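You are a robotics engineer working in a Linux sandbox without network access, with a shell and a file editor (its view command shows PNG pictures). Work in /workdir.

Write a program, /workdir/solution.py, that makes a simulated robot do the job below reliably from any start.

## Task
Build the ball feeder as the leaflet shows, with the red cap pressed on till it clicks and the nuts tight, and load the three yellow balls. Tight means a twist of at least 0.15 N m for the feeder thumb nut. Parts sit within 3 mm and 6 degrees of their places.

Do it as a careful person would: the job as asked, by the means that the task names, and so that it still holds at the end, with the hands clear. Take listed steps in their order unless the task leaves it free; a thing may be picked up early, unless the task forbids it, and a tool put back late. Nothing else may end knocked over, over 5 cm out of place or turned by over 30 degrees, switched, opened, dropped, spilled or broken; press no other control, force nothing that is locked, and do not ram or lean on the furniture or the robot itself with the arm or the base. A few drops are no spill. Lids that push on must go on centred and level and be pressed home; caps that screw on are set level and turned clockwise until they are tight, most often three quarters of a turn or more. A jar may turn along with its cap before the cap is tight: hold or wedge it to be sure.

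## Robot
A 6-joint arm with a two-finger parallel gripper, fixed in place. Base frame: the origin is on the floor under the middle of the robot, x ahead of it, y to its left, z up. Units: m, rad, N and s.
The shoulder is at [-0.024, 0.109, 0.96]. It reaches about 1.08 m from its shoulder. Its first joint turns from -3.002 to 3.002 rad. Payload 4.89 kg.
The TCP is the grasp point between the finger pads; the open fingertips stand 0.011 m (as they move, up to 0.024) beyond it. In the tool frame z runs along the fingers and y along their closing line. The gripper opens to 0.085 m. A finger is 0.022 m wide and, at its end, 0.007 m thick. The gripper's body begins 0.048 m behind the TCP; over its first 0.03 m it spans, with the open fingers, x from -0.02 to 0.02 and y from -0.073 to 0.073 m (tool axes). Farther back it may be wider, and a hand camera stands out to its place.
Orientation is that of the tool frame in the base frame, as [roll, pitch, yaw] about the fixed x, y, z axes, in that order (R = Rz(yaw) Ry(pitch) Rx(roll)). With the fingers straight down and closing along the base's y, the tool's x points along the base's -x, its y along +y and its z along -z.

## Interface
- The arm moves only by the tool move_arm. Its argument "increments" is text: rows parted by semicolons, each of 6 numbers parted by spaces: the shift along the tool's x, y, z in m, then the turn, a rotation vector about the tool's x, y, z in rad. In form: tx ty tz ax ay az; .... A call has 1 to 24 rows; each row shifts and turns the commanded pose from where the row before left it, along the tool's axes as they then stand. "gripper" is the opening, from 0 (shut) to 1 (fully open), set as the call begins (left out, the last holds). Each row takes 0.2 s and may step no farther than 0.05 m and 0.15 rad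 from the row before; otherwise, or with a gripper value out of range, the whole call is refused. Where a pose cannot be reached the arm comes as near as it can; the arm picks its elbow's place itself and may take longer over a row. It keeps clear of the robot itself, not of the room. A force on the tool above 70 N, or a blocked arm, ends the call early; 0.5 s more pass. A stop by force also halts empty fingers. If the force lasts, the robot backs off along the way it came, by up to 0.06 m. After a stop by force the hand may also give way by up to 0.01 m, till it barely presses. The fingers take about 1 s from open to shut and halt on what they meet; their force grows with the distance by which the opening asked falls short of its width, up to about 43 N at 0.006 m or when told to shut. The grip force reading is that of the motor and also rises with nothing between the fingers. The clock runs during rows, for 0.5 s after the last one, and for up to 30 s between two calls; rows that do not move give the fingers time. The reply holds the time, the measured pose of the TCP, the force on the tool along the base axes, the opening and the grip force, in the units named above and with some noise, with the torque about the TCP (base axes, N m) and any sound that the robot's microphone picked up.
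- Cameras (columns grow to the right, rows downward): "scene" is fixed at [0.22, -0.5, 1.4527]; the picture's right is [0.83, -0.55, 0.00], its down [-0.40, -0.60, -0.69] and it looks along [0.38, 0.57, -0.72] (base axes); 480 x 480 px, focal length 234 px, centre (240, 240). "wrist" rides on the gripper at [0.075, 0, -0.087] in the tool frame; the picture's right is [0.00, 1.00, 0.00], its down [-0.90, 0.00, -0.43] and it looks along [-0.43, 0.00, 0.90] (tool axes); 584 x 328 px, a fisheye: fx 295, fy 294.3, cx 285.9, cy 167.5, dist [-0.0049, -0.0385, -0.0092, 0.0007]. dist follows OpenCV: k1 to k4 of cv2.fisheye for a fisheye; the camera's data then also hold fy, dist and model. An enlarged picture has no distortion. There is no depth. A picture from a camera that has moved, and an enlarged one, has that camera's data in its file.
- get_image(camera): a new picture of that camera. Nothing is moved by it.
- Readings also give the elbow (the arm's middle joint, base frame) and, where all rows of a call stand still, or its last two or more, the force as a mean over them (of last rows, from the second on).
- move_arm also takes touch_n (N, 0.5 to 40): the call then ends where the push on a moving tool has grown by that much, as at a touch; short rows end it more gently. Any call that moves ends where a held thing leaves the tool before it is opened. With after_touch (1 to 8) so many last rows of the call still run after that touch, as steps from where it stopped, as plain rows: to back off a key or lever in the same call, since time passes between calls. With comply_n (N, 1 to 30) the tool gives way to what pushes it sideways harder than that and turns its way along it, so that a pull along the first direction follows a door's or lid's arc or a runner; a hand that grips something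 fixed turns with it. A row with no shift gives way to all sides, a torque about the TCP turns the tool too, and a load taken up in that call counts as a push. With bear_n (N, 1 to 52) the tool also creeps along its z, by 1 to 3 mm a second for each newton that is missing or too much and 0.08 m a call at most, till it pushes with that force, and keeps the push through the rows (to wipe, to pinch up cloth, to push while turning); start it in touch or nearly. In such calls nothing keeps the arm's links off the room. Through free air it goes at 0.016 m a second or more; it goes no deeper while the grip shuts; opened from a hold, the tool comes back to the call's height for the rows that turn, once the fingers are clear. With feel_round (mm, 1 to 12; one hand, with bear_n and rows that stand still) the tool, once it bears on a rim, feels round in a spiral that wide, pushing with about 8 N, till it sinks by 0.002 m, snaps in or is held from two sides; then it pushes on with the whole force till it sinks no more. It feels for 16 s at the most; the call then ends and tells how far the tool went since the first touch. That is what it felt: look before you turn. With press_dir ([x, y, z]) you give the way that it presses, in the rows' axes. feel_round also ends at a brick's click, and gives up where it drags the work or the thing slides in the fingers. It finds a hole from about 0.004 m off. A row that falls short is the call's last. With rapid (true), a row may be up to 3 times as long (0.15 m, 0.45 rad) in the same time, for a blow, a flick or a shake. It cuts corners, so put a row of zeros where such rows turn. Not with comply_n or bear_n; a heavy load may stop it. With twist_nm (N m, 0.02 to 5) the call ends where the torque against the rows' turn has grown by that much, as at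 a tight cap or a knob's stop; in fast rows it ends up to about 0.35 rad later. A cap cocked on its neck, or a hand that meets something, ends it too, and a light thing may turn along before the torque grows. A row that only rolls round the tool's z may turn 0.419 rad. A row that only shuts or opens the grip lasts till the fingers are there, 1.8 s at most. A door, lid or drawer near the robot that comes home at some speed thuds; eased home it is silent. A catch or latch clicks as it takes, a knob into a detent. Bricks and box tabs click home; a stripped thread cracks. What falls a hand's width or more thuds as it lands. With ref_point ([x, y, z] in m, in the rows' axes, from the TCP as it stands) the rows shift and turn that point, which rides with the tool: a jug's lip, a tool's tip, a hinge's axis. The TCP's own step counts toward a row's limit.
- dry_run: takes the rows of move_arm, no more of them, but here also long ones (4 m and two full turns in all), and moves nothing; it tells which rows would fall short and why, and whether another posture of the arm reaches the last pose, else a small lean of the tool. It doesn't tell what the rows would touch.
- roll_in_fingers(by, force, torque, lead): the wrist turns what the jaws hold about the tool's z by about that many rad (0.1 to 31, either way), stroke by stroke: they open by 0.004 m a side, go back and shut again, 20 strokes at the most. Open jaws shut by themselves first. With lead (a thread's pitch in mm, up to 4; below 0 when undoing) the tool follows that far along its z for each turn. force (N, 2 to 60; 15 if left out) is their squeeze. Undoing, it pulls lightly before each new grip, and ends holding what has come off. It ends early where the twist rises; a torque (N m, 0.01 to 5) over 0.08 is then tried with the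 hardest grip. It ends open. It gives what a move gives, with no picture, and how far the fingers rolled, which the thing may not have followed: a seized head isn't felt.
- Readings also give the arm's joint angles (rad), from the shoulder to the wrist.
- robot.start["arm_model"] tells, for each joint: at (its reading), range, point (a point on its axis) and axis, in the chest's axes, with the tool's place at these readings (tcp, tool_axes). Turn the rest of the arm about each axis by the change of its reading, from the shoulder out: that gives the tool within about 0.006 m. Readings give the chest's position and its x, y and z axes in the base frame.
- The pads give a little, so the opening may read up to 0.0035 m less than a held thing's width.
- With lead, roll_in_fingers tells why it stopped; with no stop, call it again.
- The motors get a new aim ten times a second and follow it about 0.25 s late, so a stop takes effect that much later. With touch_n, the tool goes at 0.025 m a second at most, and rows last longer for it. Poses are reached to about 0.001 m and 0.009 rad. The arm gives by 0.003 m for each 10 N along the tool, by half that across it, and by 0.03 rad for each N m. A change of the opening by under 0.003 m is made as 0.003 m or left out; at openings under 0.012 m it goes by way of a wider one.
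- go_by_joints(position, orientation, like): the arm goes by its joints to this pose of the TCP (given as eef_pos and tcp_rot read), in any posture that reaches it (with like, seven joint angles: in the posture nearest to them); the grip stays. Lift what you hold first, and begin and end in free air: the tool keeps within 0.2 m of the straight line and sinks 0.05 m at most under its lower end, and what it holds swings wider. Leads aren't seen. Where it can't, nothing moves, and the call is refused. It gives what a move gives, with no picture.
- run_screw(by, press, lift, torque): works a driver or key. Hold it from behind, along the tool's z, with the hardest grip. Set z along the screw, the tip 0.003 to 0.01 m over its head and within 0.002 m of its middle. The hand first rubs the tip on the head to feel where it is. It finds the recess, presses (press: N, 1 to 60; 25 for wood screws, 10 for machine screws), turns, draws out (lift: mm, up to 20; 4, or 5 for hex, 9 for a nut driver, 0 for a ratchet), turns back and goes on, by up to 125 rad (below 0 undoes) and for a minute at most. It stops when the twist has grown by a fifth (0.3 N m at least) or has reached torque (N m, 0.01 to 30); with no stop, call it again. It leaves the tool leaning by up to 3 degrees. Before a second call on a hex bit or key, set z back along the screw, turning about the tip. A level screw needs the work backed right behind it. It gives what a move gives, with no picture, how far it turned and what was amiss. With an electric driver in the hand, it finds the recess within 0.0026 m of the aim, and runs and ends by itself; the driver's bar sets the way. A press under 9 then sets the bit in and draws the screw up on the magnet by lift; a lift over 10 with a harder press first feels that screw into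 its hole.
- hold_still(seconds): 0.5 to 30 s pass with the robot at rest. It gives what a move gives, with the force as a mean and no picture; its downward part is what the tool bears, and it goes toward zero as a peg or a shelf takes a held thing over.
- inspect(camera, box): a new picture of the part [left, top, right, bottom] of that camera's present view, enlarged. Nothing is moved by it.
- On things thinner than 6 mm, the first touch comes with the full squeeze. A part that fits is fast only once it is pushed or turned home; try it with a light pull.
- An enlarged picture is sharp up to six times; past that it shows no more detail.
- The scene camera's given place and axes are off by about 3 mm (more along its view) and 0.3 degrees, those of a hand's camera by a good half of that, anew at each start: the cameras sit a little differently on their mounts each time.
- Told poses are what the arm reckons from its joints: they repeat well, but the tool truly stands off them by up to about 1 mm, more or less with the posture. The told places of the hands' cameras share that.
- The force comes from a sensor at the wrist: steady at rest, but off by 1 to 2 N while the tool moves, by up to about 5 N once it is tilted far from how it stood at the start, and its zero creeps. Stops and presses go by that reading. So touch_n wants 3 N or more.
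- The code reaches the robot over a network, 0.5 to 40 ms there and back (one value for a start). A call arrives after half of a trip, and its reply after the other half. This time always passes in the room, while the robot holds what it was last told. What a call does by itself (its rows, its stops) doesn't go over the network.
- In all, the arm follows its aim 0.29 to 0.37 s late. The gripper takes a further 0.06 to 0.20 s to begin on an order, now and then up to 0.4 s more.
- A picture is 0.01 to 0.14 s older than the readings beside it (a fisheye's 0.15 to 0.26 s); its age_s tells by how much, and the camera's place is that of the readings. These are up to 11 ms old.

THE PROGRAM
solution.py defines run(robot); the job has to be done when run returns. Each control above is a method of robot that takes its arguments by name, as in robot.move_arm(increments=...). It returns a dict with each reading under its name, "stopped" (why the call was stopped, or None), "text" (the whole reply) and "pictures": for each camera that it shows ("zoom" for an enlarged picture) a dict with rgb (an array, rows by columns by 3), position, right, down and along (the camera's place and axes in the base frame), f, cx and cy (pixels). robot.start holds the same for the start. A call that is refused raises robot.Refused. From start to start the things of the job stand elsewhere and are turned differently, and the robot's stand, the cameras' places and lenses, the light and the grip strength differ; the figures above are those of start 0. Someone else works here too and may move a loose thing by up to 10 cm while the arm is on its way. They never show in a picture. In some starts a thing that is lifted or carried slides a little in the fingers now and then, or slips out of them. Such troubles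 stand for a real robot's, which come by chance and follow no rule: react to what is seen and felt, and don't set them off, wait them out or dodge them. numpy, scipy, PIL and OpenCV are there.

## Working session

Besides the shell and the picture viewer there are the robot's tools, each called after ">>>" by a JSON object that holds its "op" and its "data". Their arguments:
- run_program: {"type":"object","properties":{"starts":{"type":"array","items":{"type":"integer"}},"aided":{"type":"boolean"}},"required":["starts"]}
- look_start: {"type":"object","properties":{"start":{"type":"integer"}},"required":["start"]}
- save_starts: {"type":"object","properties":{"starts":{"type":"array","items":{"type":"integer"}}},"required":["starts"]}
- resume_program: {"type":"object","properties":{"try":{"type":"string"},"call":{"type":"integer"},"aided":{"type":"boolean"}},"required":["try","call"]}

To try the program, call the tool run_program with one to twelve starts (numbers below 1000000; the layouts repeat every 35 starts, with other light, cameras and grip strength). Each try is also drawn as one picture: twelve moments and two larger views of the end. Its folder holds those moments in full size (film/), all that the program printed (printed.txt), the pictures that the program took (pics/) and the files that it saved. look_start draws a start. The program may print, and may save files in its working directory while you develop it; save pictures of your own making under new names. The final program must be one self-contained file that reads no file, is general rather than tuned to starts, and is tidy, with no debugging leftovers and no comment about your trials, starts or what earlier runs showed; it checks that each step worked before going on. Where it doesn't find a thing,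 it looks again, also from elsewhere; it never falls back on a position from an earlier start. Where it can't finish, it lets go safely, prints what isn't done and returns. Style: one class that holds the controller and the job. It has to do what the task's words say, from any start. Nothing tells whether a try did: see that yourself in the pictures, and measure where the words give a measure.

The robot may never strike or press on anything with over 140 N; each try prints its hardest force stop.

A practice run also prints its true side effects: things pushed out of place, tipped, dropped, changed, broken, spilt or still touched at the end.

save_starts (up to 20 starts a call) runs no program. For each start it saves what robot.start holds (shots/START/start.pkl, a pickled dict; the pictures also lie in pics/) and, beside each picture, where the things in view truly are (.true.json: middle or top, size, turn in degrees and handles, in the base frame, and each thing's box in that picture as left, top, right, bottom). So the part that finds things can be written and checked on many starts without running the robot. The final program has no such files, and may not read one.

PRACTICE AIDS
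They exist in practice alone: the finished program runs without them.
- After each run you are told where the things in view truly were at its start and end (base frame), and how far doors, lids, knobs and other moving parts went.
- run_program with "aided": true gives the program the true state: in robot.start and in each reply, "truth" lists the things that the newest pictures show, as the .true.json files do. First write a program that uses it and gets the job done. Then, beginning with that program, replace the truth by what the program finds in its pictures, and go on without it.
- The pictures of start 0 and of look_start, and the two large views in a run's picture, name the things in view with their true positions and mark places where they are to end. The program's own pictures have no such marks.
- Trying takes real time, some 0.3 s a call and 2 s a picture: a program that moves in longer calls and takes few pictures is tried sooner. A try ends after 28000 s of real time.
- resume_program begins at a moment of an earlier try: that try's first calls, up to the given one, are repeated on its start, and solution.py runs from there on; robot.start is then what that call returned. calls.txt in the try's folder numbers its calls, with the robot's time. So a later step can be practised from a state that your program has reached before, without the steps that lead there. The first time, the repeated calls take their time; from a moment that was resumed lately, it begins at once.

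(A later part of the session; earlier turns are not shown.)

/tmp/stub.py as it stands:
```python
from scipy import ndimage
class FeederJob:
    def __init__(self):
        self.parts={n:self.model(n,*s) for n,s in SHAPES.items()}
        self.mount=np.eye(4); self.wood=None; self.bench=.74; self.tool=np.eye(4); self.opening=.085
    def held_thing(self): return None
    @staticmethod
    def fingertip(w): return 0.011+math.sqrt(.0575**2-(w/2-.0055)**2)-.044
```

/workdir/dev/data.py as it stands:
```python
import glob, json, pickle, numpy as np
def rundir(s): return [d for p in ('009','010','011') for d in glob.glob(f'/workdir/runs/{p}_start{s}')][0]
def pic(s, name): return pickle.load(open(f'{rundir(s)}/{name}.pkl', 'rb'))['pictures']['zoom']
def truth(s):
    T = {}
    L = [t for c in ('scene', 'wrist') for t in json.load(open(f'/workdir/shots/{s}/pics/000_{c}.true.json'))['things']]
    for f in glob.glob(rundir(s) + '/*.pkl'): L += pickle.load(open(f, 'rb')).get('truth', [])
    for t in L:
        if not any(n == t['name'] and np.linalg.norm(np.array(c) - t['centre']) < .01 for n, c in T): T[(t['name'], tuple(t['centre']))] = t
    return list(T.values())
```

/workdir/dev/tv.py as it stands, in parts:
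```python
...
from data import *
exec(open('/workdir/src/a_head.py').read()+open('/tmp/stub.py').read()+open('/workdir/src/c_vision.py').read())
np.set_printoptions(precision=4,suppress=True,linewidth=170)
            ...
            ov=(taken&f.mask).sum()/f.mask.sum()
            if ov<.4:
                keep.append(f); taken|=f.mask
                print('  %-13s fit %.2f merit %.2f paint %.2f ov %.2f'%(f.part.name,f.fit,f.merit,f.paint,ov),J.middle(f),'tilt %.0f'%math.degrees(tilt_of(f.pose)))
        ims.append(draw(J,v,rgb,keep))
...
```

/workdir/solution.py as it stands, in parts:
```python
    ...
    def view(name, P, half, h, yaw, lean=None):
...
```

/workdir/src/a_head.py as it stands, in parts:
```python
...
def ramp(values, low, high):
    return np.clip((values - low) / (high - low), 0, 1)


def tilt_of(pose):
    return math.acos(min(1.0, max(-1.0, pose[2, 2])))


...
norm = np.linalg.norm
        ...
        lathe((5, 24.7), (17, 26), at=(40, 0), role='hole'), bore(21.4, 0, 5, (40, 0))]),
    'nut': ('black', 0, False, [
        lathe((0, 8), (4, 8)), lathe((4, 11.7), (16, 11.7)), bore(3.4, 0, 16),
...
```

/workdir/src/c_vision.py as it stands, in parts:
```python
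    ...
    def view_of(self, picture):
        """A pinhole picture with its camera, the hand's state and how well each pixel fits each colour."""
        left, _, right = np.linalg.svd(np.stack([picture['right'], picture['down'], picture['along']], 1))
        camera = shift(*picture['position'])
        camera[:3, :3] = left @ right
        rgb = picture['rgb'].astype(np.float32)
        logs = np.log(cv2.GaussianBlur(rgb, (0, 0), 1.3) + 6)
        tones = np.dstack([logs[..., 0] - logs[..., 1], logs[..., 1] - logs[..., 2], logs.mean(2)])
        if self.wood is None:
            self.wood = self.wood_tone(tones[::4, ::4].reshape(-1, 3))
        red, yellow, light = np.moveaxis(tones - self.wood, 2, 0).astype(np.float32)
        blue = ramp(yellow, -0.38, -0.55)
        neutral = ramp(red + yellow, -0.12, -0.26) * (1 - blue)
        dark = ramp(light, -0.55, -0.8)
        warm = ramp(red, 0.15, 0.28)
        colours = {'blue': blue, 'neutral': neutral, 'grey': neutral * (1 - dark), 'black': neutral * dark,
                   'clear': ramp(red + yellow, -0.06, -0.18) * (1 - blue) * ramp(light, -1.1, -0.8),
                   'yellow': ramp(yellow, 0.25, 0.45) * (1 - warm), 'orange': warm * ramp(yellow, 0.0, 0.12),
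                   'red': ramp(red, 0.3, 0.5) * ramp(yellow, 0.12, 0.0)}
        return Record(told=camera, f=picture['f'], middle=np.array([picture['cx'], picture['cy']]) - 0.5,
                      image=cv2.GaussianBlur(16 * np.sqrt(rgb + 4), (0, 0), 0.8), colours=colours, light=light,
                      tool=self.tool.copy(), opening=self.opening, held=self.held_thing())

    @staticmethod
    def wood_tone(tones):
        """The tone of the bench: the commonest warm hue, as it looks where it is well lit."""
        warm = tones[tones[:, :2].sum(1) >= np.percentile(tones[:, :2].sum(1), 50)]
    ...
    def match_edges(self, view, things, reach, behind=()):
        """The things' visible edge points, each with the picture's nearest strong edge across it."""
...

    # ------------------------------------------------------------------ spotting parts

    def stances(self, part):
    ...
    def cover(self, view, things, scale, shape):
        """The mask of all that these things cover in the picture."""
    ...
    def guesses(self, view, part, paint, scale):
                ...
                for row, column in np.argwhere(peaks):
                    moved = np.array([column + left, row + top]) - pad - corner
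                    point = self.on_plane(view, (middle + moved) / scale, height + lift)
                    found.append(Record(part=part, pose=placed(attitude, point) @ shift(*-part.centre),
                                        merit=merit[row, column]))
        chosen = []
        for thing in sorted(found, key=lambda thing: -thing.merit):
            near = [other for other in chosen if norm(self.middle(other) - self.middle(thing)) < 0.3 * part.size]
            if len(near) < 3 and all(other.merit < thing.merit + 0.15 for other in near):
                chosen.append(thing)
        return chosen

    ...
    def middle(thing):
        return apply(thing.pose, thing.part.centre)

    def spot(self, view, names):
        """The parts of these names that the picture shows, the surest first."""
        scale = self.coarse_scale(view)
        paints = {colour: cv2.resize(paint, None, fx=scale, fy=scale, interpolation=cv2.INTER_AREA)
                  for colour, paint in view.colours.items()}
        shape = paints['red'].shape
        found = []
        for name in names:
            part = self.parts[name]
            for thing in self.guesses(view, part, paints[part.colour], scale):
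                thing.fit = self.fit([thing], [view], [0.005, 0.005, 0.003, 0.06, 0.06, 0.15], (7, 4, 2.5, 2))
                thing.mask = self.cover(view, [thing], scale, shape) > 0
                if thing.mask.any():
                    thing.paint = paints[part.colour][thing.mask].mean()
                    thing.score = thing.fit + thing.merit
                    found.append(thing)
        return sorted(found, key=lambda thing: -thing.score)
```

View /tmp/a.png

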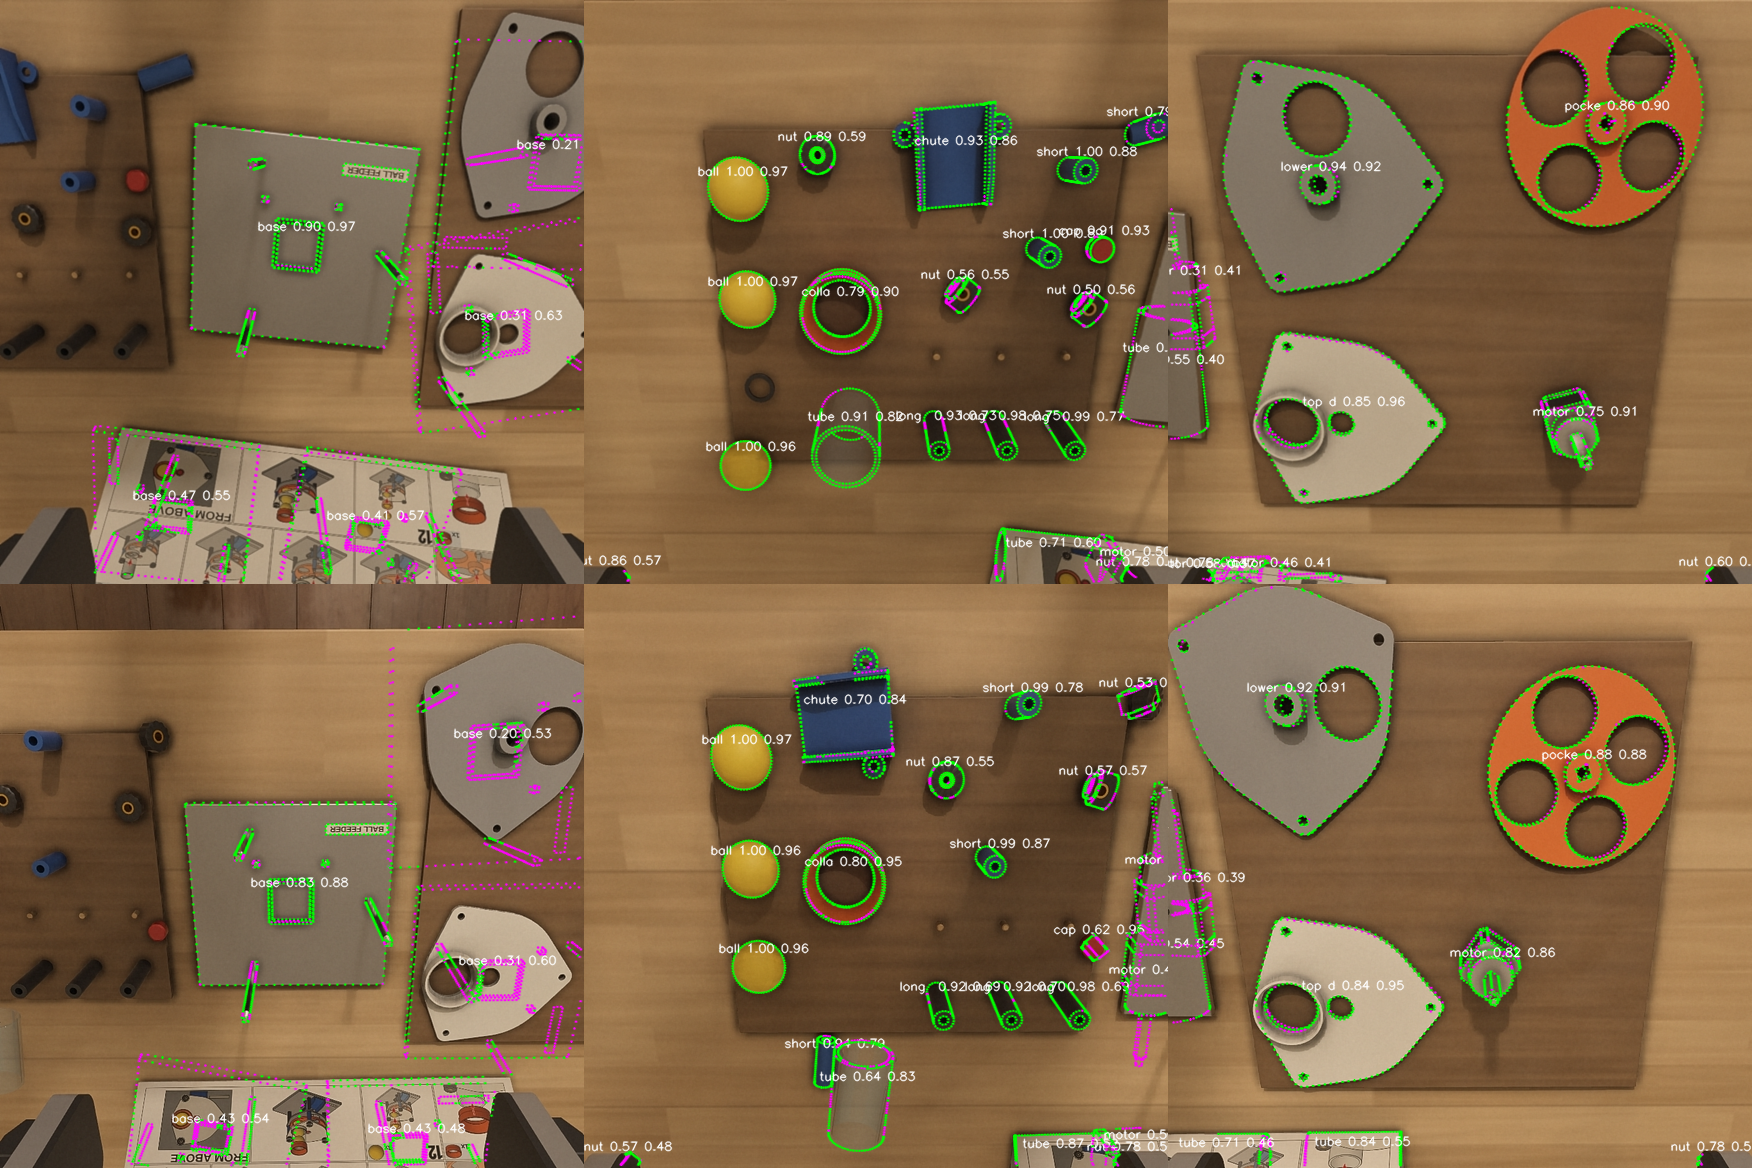

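```bash
cd /workdir && python - <<'E'
s=open('src/c_vision.py').read()
s=s.replace("""'red': ramp(red, 0.3, 0.5) * ramp(yellow, 0.12, 0.0)}
        return Record(told=camera, f=picture['f'], middle=np.array([picture['cx'], picture['cy']]) - 0.5,
                      image=cv2.GaussianBlur(16 * np.sqrt(rgb + 4), (0, 0), 0.8), colours=colours, light=light,
                      tool=self.tool.copy(), opening=self.opening, held=self.held_thing())
""","""'red': ramp(red, 0.3, 0.5) * ramp(yellow, 0.12, 0.0)}
        colours['black and brass'] = np.maximum(colours['black'], ramp(yellow, 0.15, 0.3) * (1 - warm) * ramp(light, -0.1, -0.3))
        image = cv2.GaussianBlur(16 * np.sqrt(rgb + 4), (0, 0), 0.8)
        slope = np.sqrt(sum((cv2.Sobel(image, -1, k, 1 - k) ** 2).sum(2) for k in (0, 1))) / 8
        return Record(told=camera, f=picture['f'], middle=np.array([picture['cx'], picture['cy']]) - 0.5,
                      image=image, busy=ramp(slope, 2.5, 10), colours=colours, light=light,
                      tool=self.tool.copy(), opening=self.opening, held=self.held_thing())
""")
s=s.replace("""        dark = ramp(light, -0.55, -0.8)
""","""        dark = ramp(light, -0.55, -0.8)
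        dull = ramp(red + yellow, -0.06, -0.18) * (1 - blue)
""").replace("'black': neutral * dark,","'black': dull * dark,").replace("ramp(red + yellow, -0.06, -0.18) * (1 - blue) * ramp(light, -1.1, -0.8)","dull * ramp(light, -1.1, -0.8)")
s=s.replace("""            if len(near) < 3 and all(other.merit < thing.merit + 0.15 for other in near):
""","""            alike = [other for other in near if abs(tilt_of(other.pose) - tilt_of(thing.pose)) < 0.1]
            if len(alike) < 1 + (not part.reversible) + 2 * (part.folds == 1) and all(other.merit < thing.merit + 0.2 for other in near):
""")
s=s.replace("""                thing.mask = self.cover(view, [thing], scale, shape) > 0
                if thing.mask.any():
                    thing.paint = paints[part.colour][thing.mask].mean()
                    thing.score = thing.fit + thing.merit
                    found.append(thing)
""","""                thing.mask = self.cover(view, [thing], scale, shape) > 0
                if thing.mask.any() and thing.fit > 0.4:
                    thing.paint = paints[part.colour][thing.mask].mean()
                    thing.ex = self.explained(view, thing)
                    thing.score = thing.fit + thing.merit + thing.ex + 0.05 * (tilt_of(thing.pose) < 0.4)
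                    found.append(thing)
""")
s=s.replace("""    # ------------------------------------------------------------------ spotting parts
""","""    def explained(self, view, thing):
        \"\"\"The share of the picture's edges within the thing's outline that its model accounts for.\"\"\"
        match = self.match_edges(view, [thing], 2)
        if not match:
            return 0.0
        inside, drawn = np.zeros((2, *view.busy.shape), np.uint8)
        cv2.fillConvexPoly(inside, cv2.convexHull(np.rint(match.found).astype(np.int32)), 1)
        half = 0.6 * thing.part.spacing * view.f / norm(self.middle(thing) - view.told[:3, 3])
        along = half * match.across[:, ::-1] * [-1, 1]
        cv2.polylines(drawn, np.rint(np.stack([match.found - along, match.found + along], 1)).astype(np.int32), False, 1, 4)
        return float((view.busy * inside * drawn).sum() / ((view.busy * inside).sum() + 1))

    # ------------------------------------------------------------------ spotting parts
""")
open('src/c_vision.py','w').write(s)
s=open('src/a_head.py').read().replace("'nut': ('black',","'nut': ('black and brass',"); open('src/a_head.py','w').write(s)
s=open('dev/tv.py').read().replace("paint %.2f ov","ex %.2f S %.2f ov").replace("f.paint,ov","f.ex,f.score,ov").replace("if ov<.4:","if ov<.4 and f.score>1.8:"); open('dev/tv.py','w').write(s)
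E
python dev/tv.py 18 19 16 | cut -c1-110
```

```text
models 0.7922537326812744 {'base': (445, 20080, 3252), 'chute': (578, 3356, 444), 'motor': (492, 2597, 428), '
18 wide 3 0.9s
  base          fit 0.81 merit 0.83 ex 0.72 S 2.41 ov 0.00 [0.7239 0.1523 0.7538] tilt 0
18 s0 110 2.7s
  long spacer   fit 0.99 merit 0.85 ex 0.98 S 2.87 ov 0.00 [ 0.8533 -0.1071  0.7785] tilt 0
  ball          fit 1.00 merit 0.97 ex 0.85 S 2.87 ov 0.00 [ 0.6858 -0.203   0.7693] tilt 0
  long spacer   fit 0.98 merit 0.85 ex 0.97 S 2.85 ov 0.00 [ 0.8519 -0.0569  0.7785] tilt 0
  short spacer  fit 1.00 merit 0.90 ex 0.90 S 2.84 ov 0.00 [ 0.7682 -0.1276  0.7694] tilt 0
  long spacer   fit 0.98 merit 0.84 ex 0.94 S 2.81 ov 0.00 [ 0.8505 -0.0068  0.7785] tilt 0
  short spacer  fit 1.00 merit 0.85 ex 0.89 S 2.79 ov 0.00 [ 0.7968 -0.1087  0.7693] tilt 0
  short spacer  fit 1.00 merit 0.84 ex 0.89 S 2.78 ov 0.00 [ 0.6834 -0.0024  0.769 ] tilt 0
  ball          fit 1.00 merit 0.97 ex 0.72 S 2.74 ov 0.00 [ 0.7544 -0.2504  0.7695] tilt 0
  cap           fit 0.80 merit 0.96 ex 0.93 S 2.69 ov 0.00 [ 0.7003 -0.0392  0.7536] tilt 179
  ball          fit 1.00 merit 0.97 ex 0.65 S 2.66 ov 0.00 [ 0.8287 -0.2484  0.7692] tilt 0
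  nut           fit 0.94 merit 0.65 ex 0.95 S 2.59 ov 0.00 [0.7343 0.0102 0.7555] tilt 1
  collar        fit 0.85 merit 0.93 ex 0.75 S 2.58 ov 0.00 [ 0.7619 -0.1821  0.763 ] tilt 3
  tube          fit 0.87 merit 0.79 ex 0.82 S 2.53 ov 0.00 [ 0.8515 -0.1756  0.789 ] tilt 0
  nut           fit 0.80 merit 0.67 ex 0.96 S 2.43 ov 0.00 [ 0.5983 -0.0144  0.7553] tilt 178
  nut           fit 0.90 merit 0.47 ex 0.96 S 2.38 ov 0.00 [ 0.962  -0.3854  0.7555] tilt 0
  nut           fit 0.72 merit 0.70 ex 0.87 S 2.34 ov 0.00 [ 0.756  -0.0735  0.7567] tilt 8
  nut           fit 0.81 merit 0.50 ex 0.99 S 2.30 ov 0.00 [ 0.6791 -0.2508  0.756 ] tilt 171
  nut           fit 0.69 merit 0.47 ex 0.93 S 2.14 ov 0.00 [0.9604 0.0821 0.7553] tilt 0
  chute         fit 0.58 merit 0.76 ex 0.73 S 2.13 ov 0.00 [ 0.6775 -0.1114  0.7654] tilt 1
18 s1 66 4.4s
  lower deck    fit 0.94 merit 0.91 ex 0.74 S 2.65 ov 0.00 [0.6728 0.3524 0.7589] tilt 0
  motor         fit 0.79 merit 0.84 ex 0.89 S 2.57 ov 0.00 [0.8477 0.5043 0.7896] tilt 1
  top deck      fit 0.81 merit 0.95 ex 0.74 S 2.55 ov 0.00 [0.8532 0.3483 0.7575] tilt 0
  pocket disc   fit 0.91 merit 0.96 ex 0.61 S 2.53 ov 0.00 [0.6322 0.5505 0.7577] tilt 0
  nut           fit 0.69 merit 0.53 ex 0.98 S 2.20 ov 0.00 [0.9572 0.6818 0.7595] tilt 88
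  nut           fit 0.68 merit 0.49 ex 0.97 S 2.14 ov 0.00 [0.9604 0.2142 0.7595] tilt 90
19 wide 12 1.6s
  base          fit 0.92 merit 0.80 ex 0.68 S 2.46 ov 0.00 [0.6048 0.1533 0.7563] tilt 0
19 s0 99 2.3s
  long spacer   fit 1.00 merit 0.88 ex 0.91 S 2.84 ov 0.00 [ 0.6954 -0.0015  0.7787] tilt 0
  long spacer   fit 0.96 merit 0.89 ex 0.94 S 2.84 ov 0.00 [ 0.6942 -0.052   0.7785] tilt 0
  long spacer   fit 0.93 merit 0.88 ex 0.96 S 2.82 ov 0.00 [ 0.693  -0.1022  0.7785] tilt 0
  ball          fit 1.00 merit 0.97 ex 0.77 S 2.79 ov 0.00 [ 0.5129 -0.239   0.769 ] tilt 0
  short spacer  fit 0.99 merit 0.88 ex 0.87 S 2.78 ov 0.00 [0.5468 0.0258 0.7688] tilt 0
  short spacer  fit 0.98 merit 0.87 ex 0.87 S 2.77 ov 0.00 [ 0.6263 -0.1088  0.7692] tilt 0
  short spacer  fit 1.00 merit 0.86 ex 0.83 S 2.74 ov 0.00 [0.6113 0.0204 0.7687] tilt 0
  cap           fit 0.74 merit 0.95 ex 0.98 S 2.72 ov 0.00 [ 0.5027 -0.0158  0.7544] tilt 4
  ball          fit 1.00 merit 0.95 ex 0.71 S 2.71 ov 0.00 [ 0.7094 -0.2471  0.7688] tilt 0
  ball          fit 1.00 merit 0.96 ex 0.69 S 2.69 ov 0.00 [ 0.5872 -0.2406  0.7688] tilt 0
  nut           fit 0.88 merit 0.78 ex 0.92 S 2.57 ov 0.00 [ 0.46   -0.178   0.7597] tilt 91
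  nut           fit 0.90 merit 0.68 ex 0.94 S 2.57 ov 0.00 [ 0.6009 -0.0309  0.7559] tilt 1
  collar        fit 0.82 merit 0.92 ex 0.73 S 2.51 ov 0.00 [ 0.5977 -0.1725  0.7631] tilt 3
  tube          fit 0.88 merit 0.69 ex 0.86 S 2.47 ov 0.00 [ 0.6878 -0.1708  0.7891] tilt 0
  nut           fit 0.95 merit 0.63 ex 0.83 S 2.46 ov 0.00 [ 0.5238 -0.1651  0.7556] tilt 3
  short spacer  fit 0.81 merit 0.55 ex 0.94 S 2.35 ov 0.00 [ 0.5334 -0.129   0.7696] tilt 1
  short spacer  fit 0.78 merit 0.55 ex 0.96 S 2.34 ov 0.00 [ 0.5323 -0.0704  0.7686] tilt 3
  short spacer  fit 0.73 merit 0.56 ex 0.99 S 2.32 ov 0.00 [ 0.4928 -0.1139  0.7688] tilt 3
  chute         fit 0.75 merit 0.80 ex 0.72 S 2.32 ov 0.17 [ 0.5169 -0.0967  0.7668] tilt 3
  nut           fit 0.61 merit 0.38 ex 0.84 S 1.84 ov 0.00 [ 0.6576 -0.2402  0.7595] tilt 94
19 s1 54 4.3s
  lower deck    fit 0.96 merit 0.91 ex 0.71 S 2.63 ov 0.00 [0.5199 0.3688 0.7595] tilt 0
  motor         fit 0.80 merit 0.84 ex 0.87 S 2.57 ov 0.00 [0.6509 0.5188 0.7896] tilt 1
  top deck      fit 0.77 merit 0.95 ex 0.71 S 2.48 ov 0.00 [0.7002 0.3647 0.7581] tilt 0
  pocket disc   fit 0.88 merit 0.93 ex 0.62 S 2.47 ov 0.00 [0.526  0.5529 0.7588] tilt 1
16 wide 8 1.0s
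  base          fit 0.80 merit 0.95 ex 0.74 S 2.54 ov 0.00 [0.664  0.2381 0.7514] tilt 0
16 s0 99 3.1s
  ball          fit 1.00 merit 0.97 ex 0.77 S 2.80 ov 0.00 [ 0.6318 -0.1396  0.7697] tilt 0
  cap           fit 0.81 merit 0.94 ex 0.98 S 2.78 ov 0.00 [0.6913 0.0589 0.7539] tilt 1
  ball          fit 1.00 merit 0.98 ex 0.75 S 2.78 ov 0.00 [ 0.5786 -0.1111  0.77  ] tilt 0
  short spacer  fit 0.98 merit 0.86 ex 0.87 S 2.77 ov 0.00 [0.6629 0.0241 0.7695] tilt 0
  short spacer  fit 0.99 merit 0.80 ex 0.91 S 2.75 ov 0.00 [ 0.7018 -0.014   0.7697] tilt 0
  long spacer   fit 0.96 merit 0.79 ex 0.94 S 2.74 ov 0.00 [0.7342 0.0503 0.7784] tilt 0
  long spacer   fit 0.98 merit 0.79 ex 0.91 S 2.73 ov 0.00 [0.7343 0.1002 0.7785] tilt 0
  short spacer  fit 0.96 merit 0.88 ex 0.82 S 2.71 ov 0.00 [0.646  0.0882 0.7694] tilt 1
  ball          fit 1.00 merit 0.97 ex 0.69 S 2.71 ov 0.00 [ 0.7055 -0.1396  0.7698] tilt 0
  long spacer   fit 0.88 merit 0.78 ex 0.95 S 2.66 ov 0.00 [0.7342 0.0001 0.7782] tilt 0
  nut           fit 0.89 merit 0.80 ex 0.88 S 2.62 ov 0.00 [ 0.5435 -0.0683  0.7552] tilt 0
  nut           fit 0.88 merit 0.70 ex 0.91 S 2.54 ov 0.00 [0.624  0.0505 0.7551] tilt 1
  nut           fit 0.60 merit 0.77 ex 0.99 S 2.36 ov 0.00 [0.8936 0.1666 0.7596] tilt 90
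  nut           fit 0.70 merit 0.70 ex 0.84 S 2.29 ov 0.00 [ 0.6428 -0.0704  0.7557] tilt 4
  nut           fit 0.49 merit 0.79 ex 0.97 S 2.25 ov 0.00 [ 0.8938 -0.2883  0.7593] tilt 90
  short spacer  fit 0.72 merit 0.56 ex 0.92 S 2.25 ov 0.00 [0.5742 0.0284 0.7685] tilt 4
  short spacer  fit 0.61 merit 0.57 ex 0.95 S 2.18 ov 0.00 [ 0.5356 -0.0147  0.769 ] tilt 2
  short spacer  fit 0.62 merit 0.55 ex 0.95 S 2.18 ov 0.00 [ 0.5746 -0.0258  0.7697] tilt 3
  short spacer  fit 0.76 merit 0.61 ex 0.70 S 2.07 ov 0.38 [ 0.5354 -0.001   0.7559] tilt 88
  chute         fit 0.53 merit 0.77 ex 0.71 S 2.07 ov 0.29 [0.5595 0.0007 0.7665] tilt 1
  collar        fit 0.58 merit 0.76 ex 0.65 S 2.05 ov 0.00 [0.5335 0.1047 0.7613] tilt 3
  nut           fit 0.67 merit 0.45 ex 0.91 S 2.03 ov 0.00 [ 0.5587 -0.1382  0.7573] tilt 177
  tube          fit 0.59 merit 0.37 ex 0.89 S 1.85 ov 0.00 [0.7083 0.1692 0.7723] tilt 91
  tube          fit 0.54 merit 0.69 ex 0.56 S 1.84 ov 0.00 [ 0.7891 -0.0653  0.7901] tilt 9
16 s1 66 4.0s
  lower deck    fit 0.95 merit 0.94 ex 0.73 S 2.68 ov 0.00 [0.566  0.4519 0.7585] tilt 0
  top deck      fit 0.78 merit 0.98 ex 0.76 S 2.57 ov 0.00 [0.7498 0.4319 0.7567] tilt 0
  motor         fit 0.74 merit 0.87 ex 0.90 S 2.56 ov 0.00 [0.6888 0.594  0.7876] tilt 1
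  pocket disc   fit 0.86 merit 0.92 ex 0.62 S 2.45 ov 0.00 [0.5351 0.635  0.7567] tilt 0
  nut           fit 0.66 merit 0.75 ex 0.95 S 2.36 ov 0.00 [0.8983 0.7647 0.7592] tilt 90
  nut           fit 0.52 merit 0.65 ex 0.98 S 2.15 ov 0.00 [0.8916 0.3053 0.7596] tilt 90
  motor         fit 0.46 merit 0.56 ex 0.89 S 1.96 ov 0.00 [0.8709 0.3496 0.7884] tilt 5
```

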